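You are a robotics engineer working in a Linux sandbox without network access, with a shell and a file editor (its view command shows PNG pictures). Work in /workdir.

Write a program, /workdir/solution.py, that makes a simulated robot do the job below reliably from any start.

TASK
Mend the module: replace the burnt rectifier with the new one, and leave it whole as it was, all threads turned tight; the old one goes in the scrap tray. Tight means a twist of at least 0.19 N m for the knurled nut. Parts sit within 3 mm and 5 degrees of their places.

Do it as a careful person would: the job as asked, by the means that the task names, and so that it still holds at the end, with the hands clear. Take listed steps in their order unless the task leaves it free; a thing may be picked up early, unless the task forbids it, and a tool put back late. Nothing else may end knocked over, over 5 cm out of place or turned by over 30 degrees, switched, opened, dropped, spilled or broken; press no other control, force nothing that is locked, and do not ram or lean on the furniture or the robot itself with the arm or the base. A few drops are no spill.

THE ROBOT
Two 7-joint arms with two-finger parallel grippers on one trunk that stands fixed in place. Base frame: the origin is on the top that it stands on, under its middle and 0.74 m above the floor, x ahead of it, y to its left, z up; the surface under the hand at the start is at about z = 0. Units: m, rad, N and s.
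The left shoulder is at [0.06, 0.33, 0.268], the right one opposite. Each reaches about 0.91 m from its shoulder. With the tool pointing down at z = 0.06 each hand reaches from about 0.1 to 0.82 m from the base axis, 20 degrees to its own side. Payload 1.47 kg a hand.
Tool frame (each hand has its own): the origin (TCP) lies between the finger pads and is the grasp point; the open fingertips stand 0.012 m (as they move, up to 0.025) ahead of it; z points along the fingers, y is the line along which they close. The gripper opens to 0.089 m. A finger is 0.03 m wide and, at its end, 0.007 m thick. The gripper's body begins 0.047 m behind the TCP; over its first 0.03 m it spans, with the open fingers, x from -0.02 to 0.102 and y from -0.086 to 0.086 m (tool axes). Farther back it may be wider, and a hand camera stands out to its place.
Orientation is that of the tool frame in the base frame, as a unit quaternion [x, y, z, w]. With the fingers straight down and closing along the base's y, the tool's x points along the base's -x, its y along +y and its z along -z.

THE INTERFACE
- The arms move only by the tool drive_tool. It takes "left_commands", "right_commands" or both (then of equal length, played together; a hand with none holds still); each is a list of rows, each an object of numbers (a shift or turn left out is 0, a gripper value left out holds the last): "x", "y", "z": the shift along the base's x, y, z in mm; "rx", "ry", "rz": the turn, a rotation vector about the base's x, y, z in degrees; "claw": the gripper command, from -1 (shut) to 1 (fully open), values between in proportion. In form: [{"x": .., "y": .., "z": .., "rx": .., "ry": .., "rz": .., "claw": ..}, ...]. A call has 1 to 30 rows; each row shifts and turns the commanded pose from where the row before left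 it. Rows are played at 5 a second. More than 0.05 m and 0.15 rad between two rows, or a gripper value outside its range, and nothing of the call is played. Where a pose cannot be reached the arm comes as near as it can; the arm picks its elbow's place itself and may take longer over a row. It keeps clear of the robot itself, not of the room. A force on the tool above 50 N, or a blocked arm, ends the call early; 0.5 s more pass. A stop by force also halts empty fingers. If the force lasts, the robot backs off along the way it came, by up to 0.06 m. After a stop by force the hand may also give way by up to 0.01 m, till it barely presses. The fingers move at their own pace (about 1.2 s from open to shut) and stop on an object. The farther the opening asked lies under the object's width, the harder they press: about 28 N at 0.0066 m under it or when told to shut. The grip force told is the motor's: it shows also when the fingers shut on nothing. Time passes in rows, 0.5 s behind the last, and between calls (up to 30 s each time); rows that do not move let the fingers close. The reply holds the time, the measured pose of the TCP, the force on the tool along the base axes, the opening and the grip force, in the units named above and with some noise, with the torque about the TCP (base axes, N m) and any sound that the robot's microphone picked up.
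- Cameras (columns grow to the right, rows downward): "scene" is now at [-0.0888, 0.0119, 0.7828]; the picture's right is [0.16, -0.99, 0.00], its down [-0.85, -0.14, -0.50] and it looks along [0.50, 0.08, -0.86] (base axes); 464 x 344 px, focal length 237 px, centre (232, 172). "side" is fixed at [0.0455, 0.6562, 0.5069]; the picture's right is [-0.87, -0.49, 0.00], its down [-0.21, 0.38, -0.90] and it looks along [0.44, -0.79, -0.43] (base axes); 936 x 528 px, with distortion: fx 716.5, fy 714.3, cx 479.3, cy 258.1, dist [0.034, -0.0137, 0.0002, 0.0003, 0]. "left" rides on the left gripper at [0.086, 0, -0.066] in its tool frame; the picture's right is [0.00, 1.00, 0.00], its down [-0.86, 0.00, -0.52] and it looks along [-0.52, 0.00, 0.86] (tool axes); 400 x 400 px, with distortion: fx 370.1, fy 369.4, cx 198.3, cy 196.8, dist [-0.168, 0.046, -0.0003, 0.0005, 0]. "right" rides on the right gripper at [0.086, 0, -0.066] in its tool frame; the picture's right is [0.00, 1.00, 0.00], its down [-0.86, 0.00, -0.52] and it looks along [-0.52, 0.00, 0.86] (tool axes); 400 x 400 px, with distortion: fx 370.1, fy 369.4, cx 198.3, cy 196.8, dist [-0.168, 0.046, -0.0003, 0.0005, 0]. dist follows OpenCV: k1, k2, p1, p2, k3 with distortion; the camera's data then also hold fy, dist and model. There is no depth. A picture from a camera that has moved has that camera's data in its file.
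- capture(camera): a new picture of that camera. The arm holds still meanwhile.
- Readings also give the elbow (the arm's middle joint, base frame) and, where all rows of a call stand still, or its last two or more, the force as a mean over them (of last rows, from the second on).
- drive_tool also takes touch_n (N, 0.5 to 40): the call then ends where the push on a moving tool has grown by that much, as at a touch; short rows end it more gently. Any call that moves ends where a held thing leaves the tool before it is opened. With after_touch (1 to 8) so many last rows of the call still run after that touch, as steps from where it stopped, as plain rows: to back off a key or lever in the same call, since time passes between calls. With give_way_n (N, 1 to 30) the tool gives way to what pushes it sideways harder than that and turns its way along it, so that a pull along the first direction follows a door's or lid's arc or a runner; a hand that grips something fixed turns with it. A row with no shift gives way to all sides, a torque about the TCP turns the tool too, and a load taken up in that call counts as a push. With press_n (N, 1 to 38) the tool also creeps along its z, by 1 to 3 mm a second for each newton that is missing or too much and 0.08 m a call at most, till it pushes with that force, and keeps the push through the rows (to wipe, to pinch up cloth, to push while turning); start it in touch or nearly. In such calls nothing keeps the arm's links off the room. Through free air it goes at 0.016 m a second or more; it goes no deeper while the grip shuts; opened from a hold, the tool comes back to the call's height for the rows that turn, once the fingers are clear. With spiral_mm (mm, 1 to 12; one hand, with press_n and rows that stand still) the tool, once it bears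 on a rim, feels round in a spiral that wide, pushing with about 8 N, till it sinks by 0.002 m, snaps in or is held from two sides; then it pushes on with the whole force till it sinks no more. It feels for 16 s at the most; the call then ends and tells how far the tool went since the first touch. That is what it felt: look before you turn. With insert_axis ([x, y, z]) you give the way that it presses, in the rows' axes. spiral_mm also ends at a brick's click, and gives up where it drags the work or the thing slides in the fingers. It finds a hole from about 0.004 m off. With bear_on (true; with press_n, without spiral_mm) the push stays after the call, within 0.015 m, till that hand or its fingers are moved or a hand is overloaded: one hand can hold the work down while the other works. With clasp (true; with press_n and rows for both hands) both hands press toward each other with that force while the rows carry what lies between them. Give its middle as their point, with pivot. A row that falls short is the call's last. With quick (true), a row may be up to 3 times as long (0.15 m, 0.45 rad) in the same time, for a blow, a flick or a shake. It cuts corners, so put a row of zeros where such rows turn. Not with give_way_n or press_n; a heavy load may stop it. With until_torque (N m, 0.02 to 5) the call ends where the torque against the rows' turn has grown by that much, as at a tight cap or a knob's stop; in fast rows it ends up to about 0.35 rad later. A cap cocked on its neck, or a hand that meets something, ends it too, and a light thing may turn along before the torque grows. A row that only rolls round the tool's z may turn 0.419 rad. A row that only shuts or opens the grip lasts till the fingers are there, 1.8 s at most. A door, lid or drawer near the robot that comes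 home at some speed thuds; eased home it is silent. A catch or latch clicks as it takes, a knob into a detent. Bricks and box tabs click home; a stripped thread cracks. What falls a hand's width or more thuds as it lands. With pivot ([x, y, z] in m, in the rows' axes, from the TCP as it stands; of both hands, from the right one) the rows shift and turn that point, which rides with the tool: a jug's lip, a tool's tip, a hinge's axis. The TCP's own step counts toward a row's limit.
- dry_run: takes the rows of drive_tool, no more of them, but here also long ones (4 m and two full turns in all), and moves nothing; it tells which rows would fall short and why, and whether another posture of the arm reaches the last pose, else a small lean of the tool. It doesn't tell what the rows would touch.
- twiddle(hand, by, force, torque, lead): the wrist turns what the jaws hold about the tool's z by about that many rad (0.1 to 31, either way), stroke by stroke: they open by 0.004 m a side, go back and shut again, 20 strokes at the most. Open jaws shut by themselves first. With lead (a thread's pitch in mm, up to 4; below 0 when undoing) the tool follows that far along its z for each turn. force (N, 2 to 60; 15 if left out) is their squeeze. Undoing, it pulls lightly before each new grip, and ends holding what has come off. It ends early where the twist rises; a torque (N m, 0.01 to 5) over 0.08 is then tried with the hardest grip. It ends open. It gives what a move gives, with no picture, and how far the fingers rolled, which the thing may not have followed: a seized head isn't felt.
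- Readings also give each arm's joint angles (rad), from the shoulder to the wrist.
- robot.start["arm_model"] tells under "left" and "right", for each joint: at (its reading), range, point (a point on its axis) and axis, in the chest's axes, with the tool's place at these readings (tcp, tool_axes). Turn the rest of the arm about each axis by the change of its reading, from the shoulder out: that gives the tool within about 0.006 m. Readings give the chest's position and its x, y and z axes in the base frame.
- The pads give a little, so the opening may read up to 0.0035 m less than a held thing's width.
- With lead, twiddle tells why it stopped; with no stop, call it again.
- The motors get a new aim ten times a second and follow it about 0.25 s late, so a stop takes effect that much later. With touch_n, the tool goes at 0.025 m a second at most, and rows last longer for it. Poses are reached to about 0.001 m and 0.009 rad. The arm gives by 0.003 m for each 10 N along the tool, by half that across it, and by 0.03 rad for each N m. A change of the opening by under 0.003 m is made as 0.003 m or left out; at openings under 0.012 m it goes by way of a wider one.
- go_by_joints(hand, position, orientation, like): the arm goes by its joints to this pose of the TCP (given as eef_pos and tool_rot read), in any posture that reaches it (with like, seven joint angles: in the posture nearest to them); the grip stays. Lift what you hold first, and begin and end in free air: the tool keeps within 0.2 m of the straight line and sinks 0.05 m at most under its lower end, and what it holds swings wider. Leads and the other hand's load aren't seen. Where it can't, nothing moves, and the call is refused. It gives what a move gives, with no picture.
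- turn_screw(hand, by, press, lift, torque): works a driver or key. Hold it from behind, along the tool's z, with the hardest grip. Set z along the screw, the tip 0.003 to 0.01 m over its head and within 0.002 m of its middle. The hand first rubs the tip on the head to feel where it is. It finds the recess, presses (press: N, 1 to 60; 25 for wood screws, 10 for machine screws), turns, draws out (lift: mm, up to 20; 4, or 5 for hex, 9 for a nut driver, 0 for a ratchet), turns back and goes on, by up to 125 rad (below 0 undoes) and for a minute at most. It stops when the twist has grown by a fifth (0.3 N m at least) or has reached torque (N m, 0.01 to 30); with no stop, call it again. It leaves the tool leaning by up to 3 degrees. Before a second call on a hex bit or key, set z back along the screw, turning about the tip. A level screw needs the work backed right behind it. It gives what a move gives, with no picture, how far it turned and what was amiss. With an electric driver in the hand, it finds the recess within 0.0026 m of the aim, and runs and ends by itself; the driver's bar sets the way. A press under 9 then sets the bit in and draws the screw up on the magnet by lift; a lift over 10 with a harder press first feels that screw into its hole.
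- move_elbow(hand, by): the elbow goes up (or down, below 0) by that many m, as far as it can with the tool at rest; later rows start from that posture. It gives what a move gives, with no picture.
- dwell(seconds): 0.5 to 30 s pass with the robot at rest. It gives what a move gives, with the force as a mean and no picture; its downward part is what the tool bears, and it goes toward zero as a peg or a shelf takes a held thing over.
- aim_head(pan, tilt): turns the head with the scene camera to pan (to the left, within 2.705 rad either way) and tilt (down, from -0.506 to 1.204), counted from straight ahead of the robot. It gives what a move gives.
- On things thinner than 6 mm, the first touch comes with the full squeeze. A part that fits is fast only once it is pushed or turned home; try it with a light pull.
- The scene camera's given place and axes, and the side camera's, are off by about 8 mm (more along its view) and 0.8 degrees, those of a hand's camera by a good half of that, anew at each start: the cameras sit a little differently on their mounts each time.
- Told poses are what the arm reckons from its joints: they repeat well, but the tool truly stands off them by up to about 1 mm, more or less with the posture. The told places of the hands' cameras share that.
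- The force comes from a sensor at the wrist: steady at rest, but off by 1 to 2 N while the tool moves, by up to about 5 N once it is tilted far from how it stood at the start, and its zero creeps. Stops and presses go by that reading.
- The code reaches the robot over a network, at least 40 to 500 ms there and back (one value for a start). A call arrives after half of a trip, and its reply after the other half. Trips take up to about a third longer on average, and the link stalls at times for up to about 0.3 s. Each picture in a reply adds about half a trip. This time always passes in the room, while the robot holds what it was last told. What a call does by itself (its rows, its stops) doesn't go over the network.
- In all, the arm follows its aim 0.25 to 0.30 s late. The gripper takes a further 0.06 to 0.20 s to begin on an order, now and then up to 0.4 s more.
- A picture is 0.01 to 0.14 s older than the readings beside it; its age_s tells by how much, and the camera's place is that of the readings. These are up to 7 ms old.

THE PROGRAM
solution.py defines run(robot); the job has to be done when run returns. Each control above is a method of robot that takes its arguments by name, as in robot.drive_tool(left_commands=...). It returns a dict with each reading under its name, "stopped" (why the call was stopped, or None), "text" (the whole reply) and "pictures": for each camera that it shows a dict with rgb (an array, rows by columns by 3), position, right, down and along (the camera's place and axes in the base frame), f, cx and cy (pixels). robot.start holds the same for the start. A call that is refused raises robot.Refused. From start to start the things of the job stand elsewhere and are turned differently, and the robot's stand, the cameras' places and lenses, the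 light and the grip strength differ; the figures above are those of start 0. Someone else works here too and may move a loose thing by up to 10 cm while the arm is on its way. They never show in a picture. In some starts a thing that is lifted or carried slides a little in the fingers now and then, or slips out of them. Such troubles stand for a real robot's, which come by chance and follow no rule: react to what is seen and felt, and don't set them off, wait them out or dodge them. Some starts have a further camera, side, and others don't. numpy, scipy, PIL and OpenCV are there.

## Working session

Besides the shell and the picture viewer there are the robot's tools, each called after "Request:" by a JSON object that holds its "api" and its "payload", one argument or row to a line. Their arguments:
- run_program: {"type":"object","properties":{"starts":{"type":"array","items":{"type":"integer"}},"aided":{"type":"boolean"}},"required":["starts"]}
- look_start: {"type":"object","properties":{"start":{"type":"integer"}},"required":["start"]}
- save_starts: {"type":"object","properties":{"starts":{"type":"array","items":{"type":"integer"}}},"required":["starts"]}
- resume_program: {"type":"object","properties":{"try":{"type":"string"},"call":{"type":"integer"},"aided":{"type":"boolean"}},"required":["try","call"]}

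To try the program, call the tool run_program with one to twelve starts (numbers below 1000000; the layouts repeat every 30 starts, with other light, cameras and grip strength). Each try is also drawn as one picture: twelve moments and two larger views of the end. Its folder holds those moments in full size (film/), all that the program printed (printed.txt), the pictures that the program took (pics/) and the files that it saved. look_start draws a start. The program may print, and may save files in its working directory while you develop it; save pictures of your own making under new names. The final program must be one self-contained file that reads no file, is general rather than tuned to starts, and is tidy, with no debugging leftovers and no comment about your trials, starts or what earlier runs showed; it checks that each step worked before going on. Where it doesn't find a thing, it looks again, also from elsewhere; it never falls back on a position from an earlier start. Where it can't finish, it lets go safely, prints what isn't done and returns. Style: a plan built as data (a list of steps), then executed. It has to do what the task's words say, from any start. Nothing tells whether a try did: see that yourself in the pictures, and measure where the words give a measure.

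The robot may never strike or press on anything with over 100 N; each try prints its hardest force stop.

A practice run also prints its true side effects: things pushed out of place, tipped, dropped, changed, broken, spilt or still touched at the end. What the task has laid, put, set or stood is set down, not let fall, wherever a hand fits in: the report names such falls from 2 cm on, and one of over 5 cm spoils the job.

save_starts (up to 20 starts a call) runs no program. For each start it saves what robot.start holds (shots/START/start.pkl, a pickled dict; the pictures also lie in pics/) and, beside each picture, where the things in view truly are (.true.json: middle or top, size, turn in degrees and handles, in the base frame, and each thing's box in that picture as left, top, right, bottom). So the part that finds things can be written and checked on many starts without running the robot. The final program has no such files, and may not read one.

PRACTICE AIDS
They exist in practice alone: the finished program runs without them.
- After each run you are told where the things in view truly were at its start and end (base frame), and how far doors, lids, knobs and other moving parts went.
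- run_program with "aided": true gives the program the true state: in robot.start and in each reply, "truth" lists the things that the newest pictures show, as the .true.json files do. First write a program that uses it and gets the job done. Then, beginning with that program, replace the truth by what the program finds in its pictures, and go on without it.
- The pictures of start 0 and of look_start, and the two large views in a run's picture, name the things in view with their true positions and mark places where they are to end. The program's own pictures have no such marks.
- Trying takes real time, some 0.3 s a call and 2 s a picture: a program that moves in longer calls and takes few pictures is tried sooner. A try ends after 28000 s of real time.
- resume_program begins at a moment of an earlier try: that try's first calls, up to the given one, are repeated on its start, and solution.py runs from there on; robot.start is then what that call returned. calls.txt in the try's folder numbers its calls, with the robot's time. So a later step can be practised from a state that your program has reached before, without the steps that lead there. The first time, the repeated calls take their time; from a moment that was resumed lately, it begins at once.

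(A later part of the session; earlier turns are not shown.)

```bash
cd /workdir && cat src/a_*.py src/b_*.py src/c_*.py
```

```text
"""Mend the rectifier module: swap the burnt rectifier for the new one.

Every thing is modelled as a set of convex prisms. The models are fitted to the
pictures to tell where the things are, and are used to plan grips and paths
that stay clear. Lengths are in mm and angles in degrees. A pose is a 4 x 4
matrix, in the base frame unless its name says otherwise.
"""
from collections import namedtuple
from contextlib import suppress
from functools import cache, cached_property
from itertools import islice, product

import cv2
import numpy as np
from scipy.spatial.transform import Rotation

# ------------------------------------------------------------------- poses


def pose(x=0.0, y=0.0, z=0.0, rx=0.0, ry=0.0, rz=0.0):
    """The pose of a shift and a rotation vector."""
    return poses(np.array([[x, y, z, rx, ry, rz]], float))[0]


def poses(vectors):
    result = np.tile(np.eye(4), (len(vectors), 1, 1))
    result[:, :3, :3] = Rotation.from_rotvec(vectors[:, 3:], degrees=True).as_matrix()
    result[:, :3, 3] = vectors[:, :3]
    return result


def inverse(frame):
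    return np.linalg.inv(frame)


def carry(frame, points):
    """Points given in a frame, expressed in that frame's parent."""
    return np.asarray(points, float) @ frame[:3, :3].T + frame[:3, 3]


def placed_at(frame, position):
    result = frame.copy()
    result[:3, 3] = position
    return result


def raised(frame, height):
    return pose(z=height) @ frame


def turn_between(start, end):
    """The rotation vector, about the base axes, from one pose to another."""
    return Rotation.from_matrix(end[:3, :3] @ start[:3, :3].T).as_rotvec(degrees=True)


def heading(frame):
    """How far a nearly upright frame is turned about the vertical."""
    return np.degrees(np.arctan2(frame[..., 1, 0] - frame[..., 0, 1],
                                 frame[..., 0, 0] + frame[..., 1, 1]))


def tilt(frame):
    return np.degrees(np.arccos(np.clip(frame[..., 2, 2], -1, 1)))


def wrapped(angle):
    return (angle + 180) % 360 - 180


def length(vectors):
    return np.linalg.norm(vectors, axis=-1)


def unit(vectors):
    return vectors / np.maximum(length(vectors), 1e-9)[..., None]


def sphere_points(count):
    z = 1 - (2 * np.arange(count) + 1) / count
    angle = np.arange(count) * np.pi * (3 - np.sqrt(5))
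    ring = np.sqrt(1 - z * z)
    return np.column_stack([ring * np.cos(angle), ring * np.sin(angle), z])


# ------------------------------------------------------------------ shapes

(PALLET, MAT, METAL, TAB, BLACK, BURNT, RED, GREEN, BRASS, NAVY, PAD, TRAY, FINGER,
 UNKNOWN) = range(14)
DIRECTIONS = sphere_points(200)


class Prism:
    """A convex outline, given anticlockwise, drawn out along z."""

    def __init__(self, outline, low, high, top, side=None, smooth=False, frame=None):
        frame = np.eye(4) if frame is None else frame
        side = top if side is None else side
        outline = np.array(outline, float)
        count = len(outline)
        under = carry(frame, np.column_stack([outline, np.full(count, low)]))
        over = carry(frame, np.column_stack([outline, np.full(count, high)]))
        after = (np.arange(count) + 1) % count
        axis = frame[:3, 2]
        self.recipe, self.frame = (outline, low, high, top, side, smooth), frame
        self.decal = high - low < 0.3
        self.corners = np.vstack([under, over])
        self.faces = [np.array([under[i], under[j], over[j], over[i]])
                      for i, j in enumerate(after)] + [over, under]
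        self.normals = np.vstack([unit(np.cross(under[after] - under, axis)), axis, -axis])
        self.offsets = np.array([n @ f[0] for n, f in zip(self.normals, self.faces)])
        self.colours = np.array([side] * count + [top, side])
        self.centre = self.corners.mean(axis=0)
        self.radius = length(self.corners - self.centre).max()
        # Each edge: its two ends, the faces that meet there, and whether it is only
        # a facet line of a round wall.
        self.edges = [(over[i], over[j], i, count, False) for i, j in enumerate(after)]
        if not self.decal:
            self.edges += [(under[i], under[j], i, count + 1, False) for i, j in enumerate(after)]
            self.edges += [(under[j], over[j], i, j, smooth) for i, j in enumerate(after)]

    def cast(self, origins, rays):
        """How far each unit ray runs until it enters, and through which face."""
        slope = rays @ self.normals.T
        slope[np.abs(slope) < 1e-9] = 1e-9
        reach = (self.offsets - origins @ self.normals.T) / slope
        entries = np.where(slope < 0, reach, -np.inf)
        enter, leave = entries.max(axis=1), np.where(slope > 0, reach, np.inf).min(axis=1)
        return np.where((enter < leave) & (enter > 0), enter, np.inf), entries.argmax(axis=1)

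    def distance(self, points):
        """A lower bound of each point's distance; below zero inside."""
        return (points @ self.normals.T - self.offsets).max(axis=-1)


def box(x0, x1, y0, y1, low, high, top, side=None):
    x0, x1, y0, y1 = min(x0, x1), max(x0, x1), min(y0, y1), max(y0, y1)
    return Prism([(x0, y0), (x1, y0), (x1, y1), (x0, y1)], low, high, top, side)


def block(x, y, size_x, size_y, low, high, top, side=None):
    return box(x - size_x / 2, x + size_x / 2, y - size_y / 2, y + size_y / 2,
               low, high, top, side)


def disc(x, y, radius, low, high, top, side=None):
    count = 24 if radius > 8 else 12
    angle = np.arange(count) * 2 * np.pi / count
    radius = radius * 2 / (1 + np.cos(np.pi / count))
    outline = np.column_stack([x + radius * np.cos(angle), y + radius * np.sin(angle)])
    return Prism(outline, low, high, top, side, smooth=True)


Skin = namedtuple("Skin", "points normals colours areas")
Edges = namedtuple("Edges", "points tangents normals_a normals_b smooth")


class Shape:
    """A rigid thing made of prisms."""

    def __init__(self, prisms, spacing=1.0):
        self.prisms = prisms
        self.spacing = spacing
        self.corners = np.vstack([p.corners for p in prisms])
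        self.centre = (self.corners.min(axis=0) + self.corners.max(axis=0)) / 2
        self.radius = length(self.corners - self.centre).max()

    def cast(self, origins, rays):
        """For each unit ray the distance to the first hit, and the colour there."""
        origins = np.broadcast_to(origins, rays.shape)
        depth, colour = np.full(len(rays), np.inf), np.full(len(rays), UNKNOWN)

        def passing(solid, among):
            offset = solid.centre - origins[among]
            along = np.einsum("ij,ij->i", offset, rays[among])
            return among[np.einsum("ij,ij->i", offset, offset) - along ** 2 < solid.radius ** 2]

        candidates = passing(self, np.arange(len(rays)))
        for prism in self.prisms:
            near = passing(prism, candidates)
            hit, face = prism.cast(origins[near], rays[near])
            first = hit < depth[near]
            depth[near[first]], colour[near[first]] = hit[first], prism.colours[face[first]]
        return depth, colour

    def distance(self, points):
        return np.min([p.distance(points) for p in self.prisms if not p.decal], axis=0)

    @cached_property
    def skin(self):
        """Evenly spread points of the outer surface whose look is known, in mixed order."""
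        rows = []
        for prism in self.prisms:
            for face, normal, colour in zip(prism.faces, prism.normals, prism.colours):
                if colour == UNKNOWN:
                    continue
                u = unit(face[1] - face[0])
                plane = np.array([u, np.cross(normal, u)])
                flat = (face - face[0]) @ plane.T
                low, span = flat.min(axis=0), np.ptp(flat, axis=0)
                count = np.maximum(np.round(span / self.spacing), 1).astype(int)
                cells = (np.array(list(product(*map(range, count)))) + 0.5) / count
                points = face[0] + (low + cells * span) @ plane
                points = points[prism.distance(points) < 1e-6]
                rows += [[*p, *normal, colour, np.prod(span / count)] for p in points]
        rows = np.array(rows)
        outside = rows[:, :3] + 0.02 * rows[:, 3:6]
        rows = rows[np.min([p.distance(outside) for p in self.prisms], axis=0) > 0]
        rows = np.random.default_rng(0).permutation(rows)
        return Skin(rows[:, :3], rows[:, 3:6], rows[:, 6].astype(int), rows[:, 7])

    @cached_property
    def exposure(self):
        """The area that each skin point shows toward each of DIRECTIONS."""
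        skin = self.skin
        table = np.maximum(DIRECTIONS @ skin.normals.T, 0) * skin.areas
        for direction, row in zip(DIRECTIONS, table):
            facing = np.flatnonzero(row)
            depth, _ = self.cast(skin.points[facing] + 0.02 * skin.normals[facing],
                                 np.tile(direction, (len(facing), 1)))
            row[facing[np.isfinite(depth)]] = 0
        return table.astype(np.float32)

    @cached_property
    def edges(self):
        """Points along all edges, with the normals of the two faces that meet there."""
        rows = []
        for prism in self.prisms:
            for start, end, a, b, smooth in prism.edges:
                span = length(end - start)
                if span < 1.2 or not prism.decal and prism.colours[a] == prism.colours[b] == UNKNOWN:
                    continue
                count = max(round(span / (1.5 * self.spacing)), 1)
                rows += [[*(start + (end - start) * (i + 0.5) / count), *unit(end - start),
                          *prism.normals[a], *prism.normals[b], smooth] for i in range(count)]
        rows = np.array(rows)
        return Edges(rows[:, :3], rows[:, 3:6], rows[:, 6:9], rows[:, 9:12], rows[:, 12] > 0)

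    @cached_property
    def hull_points(self):
        """Enough points of the surface to tell what the shape would touch."""
        return np.vstack([self.corners, self.edges.points, self.skin.points[:500]])


def joined(things, spacing):
    """One shape made of a list of (shape, pose)."""
    return Shape([Prism(*p.recipe, frame @ p.frame) for shape, frame in things
                  for p in shape.prisms], spacing)


def cast(things, origin, rays):
    """Cast rays into a list of (shape, pose)."""
    depth, colour = np.full(len(rays), np.inf), np.full(len(rays), UNKNOWN)
    for shape, frame in things:
        hit, paint = shape.cast(carry(inverse(frame), origin), rays @ frame[:3, :3])
        first = hit < depth
        depth[first], colour[first] = hit[first], paint[first]
    return depth, colour


def clearance(things, points):
    """The least distance of the points from a list of (shape, pose), up to 30 mm."""
    least = 30.0
    for shape, frame in things:
        local = carry(inverse(frame), points)
        local = local[length(local - shape.centre) < shape.radius + least]
        if len(local):
            least = min(least, shape.distance(local).min())
    return least


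# ------------------------------------------------------- the things of the job
# The station's frame lies on the pallet under the stud. Its x runs along the heat
# sink toward the red dot, its y toward the leaflet. A part's frame lies in the
# middle of its underside, and is turned like the heat sink's when it is fitted.

PALLET_HEIGHT = 15.0
SINK_TOP, STUD_TOP = 37.7, 64.0
PALLET_X, PALLET_Y = (-230.0, 230.0), (-200.0, 360.0)
SIGNS = list(product((-1, 1), repeat=2))
TABS = [(8.1, 9, 6.3, 0.8), (9, -9, 0.8, 6.3), (-9, 9, 0.8, 6.3), (-9, -9, 0.8, 6.3)]
UPRIGHT_YZ = pose(rx=90) @ pose(ry=90)  # an outline in (y, z), drawn out along x

SHOULDER = {"left": np.array([60.0, 330.0]), "right": np.array([60.0, -330.0])}
TABLE = Shape([block(0, 0, 3000, 3000, -30, 0, MAT),
               disc(0, 0, 50, 0, 250, UNKNOWN)]  # the robot's own mast and arm bases
              + [disc(x, y, 65, 0, 300, UNKNOWN) for x, y in SHOULDER.values()])
SLAB = Shape([box(*PALLET_X, *PALLET_Y, -PALLET_HEIGHT, 0, PALLET, UNKNOWN)])
LEAFLET = Shape([Prism([(154, 0), (348, 0), (304, 265), (298, 267)], -210, 210, UNKNOWN,
                       frame=UPRIGHT_YZ)])
NEST = Shape([box(sx * 37, sx * 64.1, sy * 36, sy * 44.5, 0, 16, NAVY) for sx, sy in SIGNS]
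             + [box(sx * 56, sx * 64.1, sy * 17.5, sy * 36, 0, 16, NAVY) for sx, sy in SIGNS]
             + [box(-6, 6, s * 36, s * 42.6, 0, 16, NAVY) for s in (-1, 1)]
             + [box(s * 56, s * 62.6, -6, 6, 0, 16, NAVY) for s in (-1, 1)], spacing=3.0)
SINK = Shape([block(0, 0, 110, 70, 0, SINK_TOP, METAL, UNKNOWN),
              block(0, 0, 29, 31, SINK_TOP, SINK_TOP + 0.25, PAD),
              block(-16.6, 0, 2.6, 24, SINK_TOP, SINK_TOP + 3, METAL),
              block(16.6, 0, 2.6, 24, SINK_TOP, SINK_TOP + 3, METAL),
              disc(38, 28, 4.5, SINK_TOP, SINK_TOP + 0.2, RED),
              disc(0, 0, 2.4, SINK_TOP, STUD_TOP - 0.5, TAB)], spacing=2.0)
SCRAP_TRAY = Shape([block(0, 0, 92, 82, 0, 4, TRAY), box(-30, 30, 14, 30, 4, 4.1, PAD)]
                   + [Prism([(52, -38), (62, -42), (62, 42), (52, 38)], 26, 28, TRAY, frame=pose(rz=a))
                      for a in (0, 180)]
                   + [Prism([(47, -43), (57, -47), (57, 47), (47, 43)], 26, 28, TRAY, frame=pose(rz=a))
                      for a in (90, 270)]
                   + [Prism([(sx * x, sy * y) for x, y in
                             [(52, 38), (62, 42), (56, 51), (47, 57), (43, 47)][::sx * sy]], 26, 28, TRAY)
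                      for sx, sy in SIGNS]
                   + [box(s * 45, s * 52, -44, 44, 4, 26, TRAY) for s in (-1, 1)]
                   + [box(-49, 49, s * 40, s * 47, 4, 26, TRAY) for s in (-1, 1)], spacing=4.0)


def rectifier(top, case, tabs):
    return Shape([block(0, 0, 28.6, 28.6, 0, 11, top, case),
                  box(5.8, 14.3, 10.3, 14.3, 11, 11.1, RED),
                  Prism([(7.5, 5), (14.3, 5), (14.3, 11), (7.5, 11)], 14.3, 14.4, RED,
                        frame=UPRIGHT_YZ),
                  disc(0, 0, 2.6, 11, 11.1, UNKNOWN)]
                 + [block(*tab, 11, 21, tabs) for tab in TABS])


NEW = rectifier(BLACK, METAL, TAB)
OLD = rectifier(BURNT, BURNT, BURNT)
BOARD = Shape([block(0, 0, 66, 42, 0, 2.4, GREEN),
               block(27.5, 0, 11, 24, 2.4, 14, RED),
               block(-27.5, 0, 11, 24, 2.4, 14, BLACK),
               disc(0, 0, 2.6, 2.4, 2.5, UNKNOWN)]
              + [disc(sx * 27.5, sy * 6, 3.1, 14, 14.25, TAB) for sx, sy in SIGNS], spacing=1.5)
NUT = Shape([disc(0, 0, 5.3, 0, 16, BRASS),
             disc(0, 0, 13.1, 16, 27, BLACK),
             disc(0, 0, 2.7, 27, 27.1, UNKNOWN)])

RECTIFIER_SEAT, BOARD_SEAT, NUT_SEAT = pose(z=38.0), pose(z=49.0), pose(z=51.4)
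TRAY_PLACE = pose(-165, 40)
HERE = np.eye(4)
MODULE = joined([(NEST, HERE), (SINK, HERE), (BOARD, BOARD_SEAT), (NUT, NUT_SEAT)], 3.0)
STATION = joined([(MODULE, HERE), (SLAB, HERE), (LEAFLET, HERE), (SCRAP_TRAY, TRAY_PLACE)], 12.0)

# The tool's frame has its origin at the TCP, z along the fingers and y across them.
FULL_OPENING = 88.9


def reach_of_tips(opening):
    """How far the fingertips stand ahead of the TCP; they swing on 55 mm links."""
    return np.sqrt(55.0 ** 2 - (opening / 2 - 9.0) ** 2) - 30.0


@cache
def fingers(opening):
    tip, inner = reach_of_tips(opening), opening / 2
    return Shape([box(-half, half, s * (inner + start), s * (inner + end), tip - back, tip - front,
                      FINGER)
                  for s in (-1, 1)
                  for half, start, end, front, back in [(15, 0, 7, 0, 40), (12, 5, 14, 14, 45),
                                                        (15, 3, 40, 45, 75)]], spacing=4.0)


@cache
def hand_shape(opening):
    """The hand with its camera and the wrist."""
    return Shape(fingers(opening).prisms + [block(0, 0, 40, opening + 84, -77, -47, FINGER),
                                            box(40, 104, -17, 17, -100, -58, FINGER),
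                                            box(-60, 0, -17, 17, -130, -85, FINGER),
                                            disc(0, 0, 50, -230, -77, FINGER)], spacing=12.0)


@cache
def hand_points(opening):
    return np.vstack([fingers(opening).hull_points, hand_shape(opening).hull_points])


# ---------------------------------------------------------------- pictures

# Each material's colour, relative to the pallet's and in logarithms: the range of its
# brightness, the mean and spread of its redness, the mean and spread of its blueness.
MATERIALS = {
    PALLET: (-0.7, 0.2, 0.00, 0.02, 0.00, 0.025),
    MAT: (-1.1, -0.2, -0.39, 0.07, 0.18, 0.04),
    METAL: (-0.65, 0.6, -0.03, 0.03, 0.14, 0.045),
    TAB: (-1.1, 0.6, -0.03, 0.06, 0.17, 0.05),
    BLACK: (-1.6, -0.85, -0.03, 0.05, 0.12, 0.05),
    BURNT: (-2.0, -0.8, 0.15, 0.08, -0.10, 0.06),
    RED: (-1.3, -0.3, 0.90, 0.25, -0.45, 0.16),
    GREEN: (-1.4, 0.0, -0.80, 0.35, 0.10, 0.10),
    BRASS: (-1.7, -0.3, 0.00, 0.35, -0.72, 0.20),
    NAVY: (-1.6, -0.5, -0.14, 0.05, 0.44, 0.10),
    PAD: (-0.6, 0.4, 0.00, 0.03, 0.10, 0.04),
    TRAY: (-1.5, -0.2, 0.65, 0.25, -0.22, 0.10),
    FINGER: (-1.7, -0.7, -0.02, 0.05, 0.07, 0.05),
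}
# The same for the glossy ones where the light glares on them.
GLARE = {BLACK: (-0.85, -0.35, -0.02, 0.04, 0.11, 0.05), GREEN: (-0.3, 0.3, -0.22, 0.10, 0.11, 0.04)}
STRAY = -3.5  # the log density of a colour that no material explains


def likelihoods(rgb, pallet_colour):
    """The log density of each colour under each material, along a new last axis."""
    low, high, red, red_spread, blue, blue_spread = np.array(
        [MATERIALS[m] for m in range(UNKNOWN)] + list(GLARE.values()), np.float32).T
    r, g, b = np.moveaxis(np.log((rgb / pallet_colour + 0.08) / 1.08), -1, 0)[..., None]
    light = (r + g + b) / 3
    distance = (((light - np.clip(light, low, high)) / 0.15) ** 2
                + ((r - g - red) / red_spread) ** 2 + ((b - (r + g) / 2 - blue) / blue_spread) ** 2)
    peak = -np.log((high - low + 0.4) * 2 * np.pi * red_spread * blue_spread)
    density = np.maximum(peak - 3.5 * np.log1p(distance / 4), STRAY)
    glossy = list(GLARE)
    density[..., glossy] = np.maximum(density[..., glossy], density[..., UNKNOWN:] - 1)
    return density[..., :UNKNOWN]


def sample(image, pixels):
    """The image at any array of pixel coordinates."""
    flat = pixels.reshape(-1, pixels.shape[-2], 2).astype(np.float32)
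    values = cv2.remap(image, flat, None, cv2.INTER_LINEAR, borderMode=cv2.BORDER_REPLICATE)
    return values.reshape(pixels.shape[:-1] + image.shape[2:])


class View:
    """A picture with its camera, and with the fingers that stand in its way."""

    def __init__(self, picture, correction=np.eye(4), hand=()):
        self.rgb = np.asarray(picture["rgb"], np.float32)
        self.smooth = cv2.GaussianBlur(self.rgb, (0, 0), 0.7)
        self.size = np.array(self.rgb.shape[1::-1])
        self.focal = np.array([picture["f"], picture.get("fy", picture["f"])], float)
        self.middle = np.array([picture["cx"], picture["cy"]], float) - 0.5
        self.distortion = np.array(picture.get("dist", np.zeros(5)), float)
        axes = np.column_stack([picture["right"], picture["down"], picture["along"]])
        told = placed_at(np.eye(4), 1000 * np.asarray(picture["position"]))
        told[:3, :3] = Rotation.from_matrix(axes).as_matrix()
        self.camera = told @ correction
        self.hand = list(hand)
        self.pallet_colour = self.likelihood = self.evidence = self.depth = None

    def pixels_of(self, local):
        """Pixel coordinates of points given in the camera's frame."""
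        k1, k2, p1, p2, k3 = map(float, self.distortion)
        depth = np.maximum(local[..., 2], 1.0)
        x, y = local[..., 0] / depth, local[..., 1] / depth
        r2 = np.minimum(x * x + y * y, 4.0)
        radial = 1 + r2 * (k1 + r2 * (k2 + r2 * k3))
        u = x * radial + 2 * p1 * x * y + p2 * (r2 + 2 * x * x)
        v = y * radial + 2 * p2 * x * y + p1 * (r2 + 2 * y * y)
        return np.stack([u, v], axis=-1) * self.focal + self.middle

    def project(self, points):
        return self.pixels_of(carry(inverse(self.camera), points))

    def rays(self, pixels):
        """Unit directions, in the base frame, of the rays through pixels."""
        ideal = ((pixels - self.middle) / self.focal).reshape(-1, 1, 2)
        flat = cv2.undistortPoints(ideal, np.eye(3), self.distortion).reshape(-1, 2)
        return unit(np.column_stack([flat, np.ones(len(flat))])) @ self.camera[:3, :3].T

    def shows(self, pixels, margin=0.0):
        return np.all((pixels >= margin) & (pixels <= self.size - 1 - margin), axis=-1)

    def index(self, pixels):
        """The row and column of the pixels, for looking them up in a map."""
        column, row = np.moveaxis(np.clip(pixels + 0.5, 0, self.size - 1).astype(int), -1, 0)
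        return row, column

    def trace(self, things, pixels):
        """The depth and the material that the model expects at pixels."""
        return cast(things + self.hand, self.camera[:3, 3], self.rays(pixels))

    def balance(self, pixels, earlier=None):
        """Find the pallet's colour among pixels that show mostly pallet and mat."""
        colours = self.smooth[self.index(pixels)] + 1
        colours = colours[::len(colours) // 1500 + 1]
        if len(colours) < 150 and earlier is not None:
            self.pallet_colour = earlier
        else:
            best = max(colours[::len(colours) // 60 + 1],
                       key=lambda c: likelihoods(colours, c)[:, [PALLET, MAT]].max(axis=1).sum())
            alike = likelihoods(colours, best).argmax(axis=1) == PALLET
            self.pallet_colour = np.median(colours[alike], axis=0)
        self.likelihood = likelihoods(self.smooth, self.pallet_colour)

    def grid(self, step):
        columns, rows = (np.arange(step / 2 - 0.5, n, step) for n in self.size)
        return np.stack(np.meshgrid(columns, rows), axis=-1)

    def expect(self, things, slack=1):
        """Work out, for each pixel and material, how much better that material explains
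        it than the known things do. These may be off by slack cells of the grid."""
        grid = self.grid(2)
        depth, expected = (a.reshape(grid.shape[:2]) for a in self.trace(things, grid.reshape(-1, 2)))

        def enlarged(cells):
            return cv2.resize(cells.astype(np.float32), tuple(map(int, self.size)),
                              interpolation=cv2.INTER_NEAREST)

        best = self.likelihood.max(axis=2)
        background = np.maximum(best - 3, STRAY)
        for material in np.unique(expected):
            near = cv2.dilate(np.uint8(expected == material), np.ones((2 * slack + 1,) * 2))
            density = best - 0.5 if material == UNKNOWN else self.likelihood[..., material]
            background = np.where(enlarged(near) > 0, np.maximum(background, density), background)
        evidence = np.maximum(self.likelihood - background[..., None], -3)
        self.evidence = np.dstack([evidence, np.zeros_like(background)])
        self.evidence[enlarged(expected == FINGER) > 0] = 0
        self.depth = enlarged(np.minimum(depth, 1e4))

    def agreement(self, materials, pixels):
        """How near the materials come to the best one for the pixels: 0, or below."""
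        found = self.likelihood[self.index(pixels)]
        chosen = np.broadcast_to(np.minimum(materials, UNKNOWN - 1), found.shape[:-1])
        return np.take_along_axis(found, chosen[..., None], -1)[..., 0] - found.max(axis=-1)
```

```bash
cd /workdir && cat src/d_*.py src/e_*.py src/f_*.py
```

```text
# -------------------------------------------------------- finding by colour

# A thing whose pose is to be found. The spread says how far it may be off, as shifts
# along and turns about the given axes, through the thing's middle.
Free = namedtuple("Free", "shape pose spread axes", defaults=(np.eye(4),))
FIXED = (0,) * 6


def moved(free, steps):
    """The poses of a free thing after steps that are counted in its spread."""
    pivot = placed_at(free.axes, carry(free.pose, free.shape.centre))
    return pivot @ poses(steps * np.array(free.spread)) @ inverse(pivot) @ free.pose


def weigh(views, shape, frames, count=None, corrections=np.eye(4)):
    """For each pose: the evidence summed over the pixels that the shape would cover,
    and their number. Only count points of its skin are used."""
    points, materials = shape.skin.points[:count], shape.skin.colours[:count]
    share = len(shape.skin.points) / len(points)
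    total, area = np.zeros(len(frames)), np.zeros(len(frames))
    for view in views:
        local = inverse(view.camera @ corrections) @ frames
        turns, shifts = local[:, :3, :3], local[:, :3, 3]
        seen = points @ turns.transpose(0, 2, 1) + shifts[:, None]
        toward_eye = -np.einsum("nij,ni->nj", turns, turns @ shape.centre + shifts)
        pixels = view.pixels_of(seen)
        row, column = view.index(pixels)
        weight = (shape.exposure[(toward_eye @ DIRECTIONS.T).argmax(axis=1), :count] * share
                  * (view.focal[0] / np.maximum(seen[..., 2], 30)) ** 2
                  * (view.shows(pixels) & (length(seen) < view.depth[row, column] + 3)))
        total += (weight * view.evidence[row, column, materials]).sum(axis=1)
        area += weight.sum(axis=1)
    return total, area


def anneal(views, free, mount_spread=FIXED, rounds=12, count=600):
    """Climb to the pose, and the camera's place on its mount, with the most evidence."""
    rng = np.random.default_rng(0)
    mean, scatter = np.zeros(12), np.eye(12)
    for _ in range(rounds):
        steps = np.clip(rng.multivariate_normal(mean, scatter, 160), -3, 3)
        total, _ = weigh(views, free.shape, moved(free, steps[:, :6]), count,
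                         poses(steps[:, 6:] * mount_spread))
        best = steps[np.argsort(10 * length(steps) ** 2 - total)[:20]]
        scatter = 0.4 * scatter + 0.6 * (best - mean).T @ (best - mean) / len(best)
        mean = best.mean(axis=0)
    return moved(free, mean[None, :6])[0], pose(*(mean[6:] * mount_spread))


def strongest(views, shape, frames, keep, apart, count=150):
    """The best few of the poses, each farther than apart from the others at some corner."""
    total = np.concatenate([weigh(views, shape, frames[i:i + 2000], count)[0]
                            for i in range(0, len(frames), 2000)])
    marks = shape.centre + 0.5 * shape.radius * np.eye(3)
    spots = marks @ frames[:, :3, :3].transpose(0, 2, 1) + frames[:, None, :3, 3]
    chosen = []
    while len(chosen) < keep and total.max() > 0:
        best = total.argmax()
        chosen.append(frames[best])
        total[length(spots - spots[best]).max(axis=1) < apart] = -np.inf
    return chosen


def plan_grid(centre, reach, step):
    """Places on the table, within reach of a centre."""
    line = np.arange(-reach, reach + 1, step)
    offsets = np.array(list(product(line, line)), float)
    return centre[:2] + offsets[length(offsets) <= reach]


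def surface(things, places):
    """The highest points of the things over places on the table."""
    origins = np.column_stack([places, np.full(len(places), 1000.0)])
    depth, _ = cast(things, origins, np.tile([0.0, 0.0, -1.0], (len(places), 1)))
    return np.column_stack([places, np.maximum(1000.0 - depth, 0.0)])


def resting(shape, turns, points):
    """Poses of the shape in each of the turns, lying with its middle over each point."""
    frames = np.tile(turns, (len(points), 1, 1, 1))
    middles = turns[:, :3, :3] @ shape.centre
    middles[:, 2] = (turns[:, 2, :3] @ shape.corners.T).min(axis=1)
    frames[:, :, :3, 3] = points[:, None] - middles
    return frames.reshape(-1, 4, 4)


def novel_spots(views, known, shape, places, count):
    """Points of the bench, best first, at which the shape's colours show unexpectedly."""
    points = surface(known, places)
    materials = np.unique(shape.skin.colours)
    novelty = np.zeros(len(points))
    for view in views:
        pixels = view.project(points + [0, 0, shape.centre[2]])
        size = 0.4 * shape.radius * view.focal[0] / np.median(length(points - view.camera[:3, 3]))
        blurred = cv2.GaussianBlur(np.maximum(view.evidence[..., materials].max(axis=2), 0), (0, 0), size)
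        novelty += blurred[view.index(pixels)] * view.shows(pixels)
    spots = []
    while len(spots) < count and novelty.max() > 0.5:
        spots.append(points[novelty.argmax()])
        novelty[length(points - spots[-1]) < 1.2 * shape.radius] = 0
    return spots


def tumbled(views, shape, frame, keep):
    """Rough poses, best first, with the shape turned any way near where a pose has it."""
    ups = sphere_points(100)
    leans = unit(np.cross([0, 0, 1], ups)) * np.degrees(np.arccos(ups[:, 2:]))
    turns = np.array([pose(0, 0, 0, *lean) @ pose(rz=yaw) @ pose(*-shape.centre)
                      for lean in leans for yaw in range(0, 360, 20)])
    shifts = carry(frame, shape.centre) + np.array(list(product((-5, 0, 5), repeat=3)))
    frames = np.concatenate([pose(*shift) @ turns for shift in shifts])
    return strongest(views, shape, frames, keep, 0.45 * shape.radius)


def prospect(views, known, shape, rests, spot, keep):
    """Rough poses, best first, in which the shape may lie near a spot."""
    points = surface(known, plan_grid(spot, 0.6 * shape.radius, 0.15 * shape.radius))
    turns = np.array([pose(rz=yaw) @ rest for rest in rests for yaw in range(0, 360, 15)])
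    return strongest(views, shape, resting(shape, turns, points), keep, 0.45 * shape.radius)


# --------------------------------------------------------- fitting by edges

Fit = namedtuple("Fit", "poses correction support")
# outline: whether a point parts two different materials, so that it ought to show.
Match = namedtuple("Match", "points pixels normals merit outline")


def visible_edges(view, shape, frame, things):
    """The shape's edge points in sight: in its own frame, as pixels, and their normals."""
    edges, eye = shape.edges, carry(inverse(frame), view.camera[:3, 3])
    front_a = np.einsum("ij,ij->i", edges.normals_a, eye - edges.points) > 0
    front_b = np.einsum("ij,ij->i", edges.normals_b, eye - edges.points) > 0
    keep = np.where(edges.smooth, front_a != front_b, front_a | front_b)
    points, tangents = edges.points[keep], edges.tangents[keep]
    pixels = view.project(carry(frame, points))
    along = view.project(carry(frame, points + 0.1 * tangents)) - pixels
    offset = carry(frame, points) - view.camera[:3, 3]
    depth, _ = cast(things + view.hand, view.camera[:3, 3], unit(offset))
    keep = (view.shows(pixels, 6) & (depth > length(offset) - 0.5) & (length(along) > 0.03)
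            & (offset @ view.camera[:3, 2] > 20))
    return points[keep], pixels[keep], unit(along[keep])[:, ::-1] * [1, -1]


def match_edges(view, shape, frame, things, search):
    """Find the picture's edge near each of the model's edge points."""
    points, pixels, normals = visible_edges(view, shape, frame, things)
    if not len(points):
        return Match(points, pixels, normals, np.zeros(0), np.zeros(0, bool))
    step, side = 0.5, 4
    count = int(search / step) + side
    offsets = np.arange(-count, count + 1) * step
    line = pixels[:, None] + offsets[:, None] * normals[:, None]
    tangents = (normals[:, ::-1] * [1, -1])[:, None]
    profile = sum(sample(view.rgb, line + shift * tangents) for shift in (-1, 0, 1)) / 3
    slope = np.zeros(profile.shape[:2])
    slope[:, 2:-2] = length(profile[:, 4:] - profile[:, :-4])
    inner = np.arange(side, 2 * count + 1 - side)
    peak = (slope[:, inner] >= slope[:, inner - 1]) & (slope[:, inner] > slope[:, inner + 1])
    merit = peak * slope[:, inner] ** 2 / (slope[:, inner] ** 2 + 15.0 ** 2)
    expected = []
    for sign in (-1, 1):
        _, colour = view.trace(things, pixels + sign * side * step * normals)
        match = view.agreement(colour[:, None], line[:, inner + sign * side])
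        merit = merit * np.where(colour[:, None] == UNKNOWN, 0.7, 1 / (1 + np.exp(-1.0 - match)))
        expected.append(colour)
    by_finger, alike = (expected[0] == FINGER) | (expected[1] == FINGER), expected[0] == expected[1]
    merit[by_finger] = 0
    merit[alike] *= 0.4
    choice = (merit * slope[:, inner] ** 0.3
              * np.exp(-0.5 * (offsets[inner] / search) ** 2)).argmax(axis=1)
    rows, best = np.arange(len(points)), inner[choice]
    before, at, after = slope[rows, best - 1], slope[rows, best], slope[rows, best + 1]
    shift = offsets[best] + step * np.clip(
        0.5 * (after - before) / np.maximum(2 * at - before - after, 1e-6), -1, 1)
    return Match(points, pixels + shift[:, None] * normals, normals, merit[rows, choice],
                 ~by_finger & ~alike)


def fit_edges(views, known, free, searches=(5, 3, 2, 2), mount_spread=FIXED):
    """Move the free things, and if allowed the camera on its mount, onto the edges seen.

    The support tells for each free thing what share of its outline was found.
    """
    sway = 0.25 if len(views) > 1 else 0.0  # how far the arm's own reckoning errs per view
    spread = np.concatenate([np.ravel([f.spread for f in free]), mount_spread,
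                             np.tile([sway] * 3 + [0] * 3, len(views))])
    active = np.flatnonzero(spread)
    pivots = [placed_at(f.axes, carry(f.pose, f.shape.centre)) for f in free]
    cameras = [view.camera for view in views]

    def unpack(state):
        vector = np.zeros(len(spread))
        vector[active] = state * spread[active]
        moves = poses(vector.reshape(-1, 6))
        frames = [p @ m @ inverse(p) @ f.pose for p, m, f in zip(pivots, moves, free)]
        correction = moves[len(free)]
        return frames, correction, [m @ c @ correction
                                    for m, c in zip(moves[len(free) + 1:], cameras)]

    def misses(state, matches):
        frames, _, eyes = unpack(state)
        return np.concatenate([
            np.einsum("ij,ij->i", match.normals, views[v].pixels_of(
                carry(inverse(eyes[v]) @ frames[t], match.points)) - match.pixels)
            for v, t, match in matches])

    state = np.zeros(len(active))
    for search in searches:
        frames, _, eyes = unpack(state)
        things = known + [(f.shape, frame) for f, frame in zip(free, frames)]
        for view, eye in zip(views, eyes):
            view.camera = eye
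        matches = [(v, t, match_edges(view, free[t].shape, frames[t], things, search))
                   for v, view in enumerate(views) for t in range(len(free))]
        merit = np.concatenate([match.merit for _, _, match in matches])
        miss = misses(state, matches)
        jacobian = np.column_stack([(misses(state + 1e-3 * e, matches) - miss) / 1e-3
                                    for e in np.eye(len(active))])
        change = np.zeros(len(active))
        for scale in np.geomspace(search / 2, 0.4, 8):
            weight = merit / (1 + ((miss + jacobian @ change) / scale) ** 2)
            change = np.linalg.solve(jacobian.T @ (weight[:, None] * jacobian) + np.eye(len(active)),
                                     -jacobian.T @ (weight * miss) - state)
        state = state + change
    frames, correction, _ = unpack(state)
    for view, camera in zip(views, cameras):
        view.camera = camera
    found = (merit > 0.15) & (np.abs(miss + jacobian @ change) < 1.0)
    owner = np.concatenate([np.where(match.outline, t, -1) for _, t, match in matches])
    return Fit(frames, correction,
               [found[owner == t].sum() / ((owner == t).sum() + 10) for t in range(len(free))])


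# --------------------------------------------------- the parts and the bench

NUT_NAME, BOARD_NAME, TRAY_NAME = "knurled nut", "link board", "scrap tray"
OLD_NAME, NEW_NAME = "burnt rectifier", "new rectifier"

# Where the fingers can take a part: the point between the two faces, the width across them,
# how far the tips reach past that point, how far the fingers may stand aside, and the turns
# of the hand that fit those faces.
Pinch = namedtuple("Pinch", "point width depth leeway yaws")
# rests: the ways a part can lie on a flat top. stops: groups of turns in which it may be set down,
# the most upright first; from a slanting one it sinks into the rest before it. twins: turns about
# its axis after which it looks nearly the same. pinches: the best first. seat: its place on the sink.
Part = namedtuple("Part", "shape rests stops twins pinches seat")


def tipped(tilts, step):
    """For each tilt, the turns that lay a part over toward its sides, a step apart."""
    return [[pose(rx=angle) @ pose(rz=side) for side in range(0, 360 if angle % 180 else 1, step)]
            for angle in tilts]


BLOCK_RESTS, BLOCK_STOPS = sum(tipped((0, 90, 180), 90), []), tipped((0, 40, 90, 180), 90)
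BLOCK_PINCHES = [Pinch((0, 0, 5.5), 28.6, 3.0, 18, range(0, 360, 90))]
HEAD_PINCH = Pinch((0, 0, 21.5), 26.2, 3.0, 12, range(0, 360, 15))
BOARD_PINCHES = [Pinch((0, 0, 8), 66.0, 4.5, 18, (90, 270))] + [
    Pinch((x, 0, z), width, 3.0, 12, yaws) for x in (-27.5, 27.5)
    for z, width, yaws in ((8, 24.0, (0, 180)), (8, 11.0, (90, 270)), (0, 42.0, (0, 180)))]
PARTS = {
    NUT_NAME: Part(NUT, sum(tipped((0, 67, 90, 180), 360), []), tipped((0, 67, 90, 115, 180), 45),
                   (), [HEAD_PINCH], NUT_SEAT),
    BOARD_NAME: Part(BOARD, [HERE, pose(rx=180)], tipped((0, 30, 60, 70, 180), 90),
                     (180,), BOARD_PINCHES, BOARD_SEAT),
    OLD_NAME: Part(OLD, BLOCK_RESTS, BLOCK_STOPS, (), BLOCK_PINCHES, RECTIFIER_SEAT),
    NEW_NAME: Part(NEW, BLOCK_RESTS, BLOCK_STOPS, (90, 180, 270), BLOCK_PINCHES, RECTIFIER_SEAT),
    TRAY_NAME: Part(SCRAP_TRAY, [HERE], [], (90, 180, 270), [], None),
}
NUT_PITCH, NUT_TRAVEL = 0.8, 5.5  # the thread's lead, and how far it draws the nut down


def room_from_robot(places):
    """How far places on the table are from the robot's mast and arm bases."""
    return np.min([length(places[:, :2] - post) for post in (0.0, *SHOULDER.values())], axis=0)


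class Trouble(Exception):
    """Something did not go as it should."""


class Bench:
    """What is known of where the things are."""

    def __init__(self, station):
        self.station = self.sink = station
        self.where = {}
        self.last_seen = {}

    def things(self, *without):
        """The (shape, pose) of all that is known to stand on the bench."""
        fixed = [(TABLE, HERE), (SLAB, self.station), (LEAFLET, self.station),
                 (NEST, self.station), (SINK, self.sink)]
        loose = [(PARTS[name].shape, frame) for name, frame in self.where.items()]
        left_out = [PARTS[w].shape if w in PARTS else w for w in without]
        return [thing for thing in fixed + loose if thing[0] not in left_out]

    def lose(self, name):
        """Forget a part's pose, so that it is looked for anew."""
        self.last_seen[name] = self.middle(name)
        del self.where[name]

    def seat(self, name):
        return self.sink @ PARTS[name].seat

    def middle(self, name):
        return carry(self.where[name], PARTS[name].shape.centre)

    def height_on_stud(self, name):
        """How far a part on the stud is above its seat; None if it is elsewhere."""
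        if PARTS[name].seat is None:
            return None
        off = inverse(self.seat(name)) @ self.where[name]
        on_stud = length(off[:2, 3]) < 2.5 and tilt(off) < 8
        return off[2, 3] if on_stud else None

    def is_fitted(self, name):
        height = self.height_on_stud(name)
        if name == NUT_NAME:
            return height is not None and height < NUT_TRAVEL + 2.5
        turn = heading(inverse(self.sink) @ self.where[name])
        return height is not None and height < 2.2 and abs(turn) < 4.5

    def is_in_tray(self, name):
        x, y, z = carry(inverse(self.where[TRAY_NAME]), self.middle(name))
        return abs(x) < 36 and abs(y) < 31 and z < 24

    def is_aside(self, name):
        """Does the part stand upright, off the module and with room around it?"""
        frame = self.where[name]
        room = clearance(self.things(name, TABLE, SLAB), carry(frame, PARTS[name].shape.corners))
        return tilt(frame) < 5 and room > 12

    def loose(self):
        """The names of the parts that lie about, off the stud."""
        return [name for name in self.where
                if PARTS[name].pinches and self.height_on_stud(name) is None]

    def way_out(self, name):
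        """The level shift that would give a part the most room."""
        things = self.things(name, TABLE, SLAB)
        points = carry(self.where[name], PARTS[name].shape.hull_points)
        now = min(clearance(things, points), 1.0)

        def gain(way):
            rooms = np.array([clearance(things, points + share * way) for share in (0.15, 0.5, 1)])
            return np.where(rooms > now - 1, rooms, 20 * (rooms - now)).sum()

        return max((carry(pose(rz=angle), [far, 0, 0])
                    for far in (20, 40) for angle in range(0, 360, 15)), key=gain)

    def free_places(self, name, count=3):
        """Free places on the pallet for a part: near the module, in easy reach, and so that
        no part has to be carried over another."""
        margin = PARTS[name].shape.radius + 25
        local = np.array([(x, y, 0.0)
                          for x in np.arange(PALLET_X[0] + margin, PALLET_X[1] - margin, 10)
                          for y in np.arange(PALLET_Y[0] + margin, 60, 10)])
        places = carry(self.station, local)
        cost = (length(local) + 1.5 * np.maximum(220 - room_from_robot(places), 0)
                + 1.5 * np.maximum(260 - length(places[:, :2] - SHOULDER["right"]), 0))
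        for other in self.loose():
            if other == name:
                cost[length(places - self.middle(name)) < 45] = np.inf
            else:
                toward = unit(carry(inverse(self.station), self.middle(other)))
                cost += 300 * np.maximum(unit(local) @ toward - 0.7, 0)
        for shape, frame in self.things(name, TABLE, SLAB):
            cost[shape.distance(carry(inverse(frame), places + [0, 0, 12])) < margin + 10] = np.inf
        chosen = []
        while len(chosen) < count and np.isfinite(cost.min()):
            chosen.append(places[cost.argmin()])
            cost[length(places - chosen[-1]) < 60] = np.inf
        return np.array(chosen)
```

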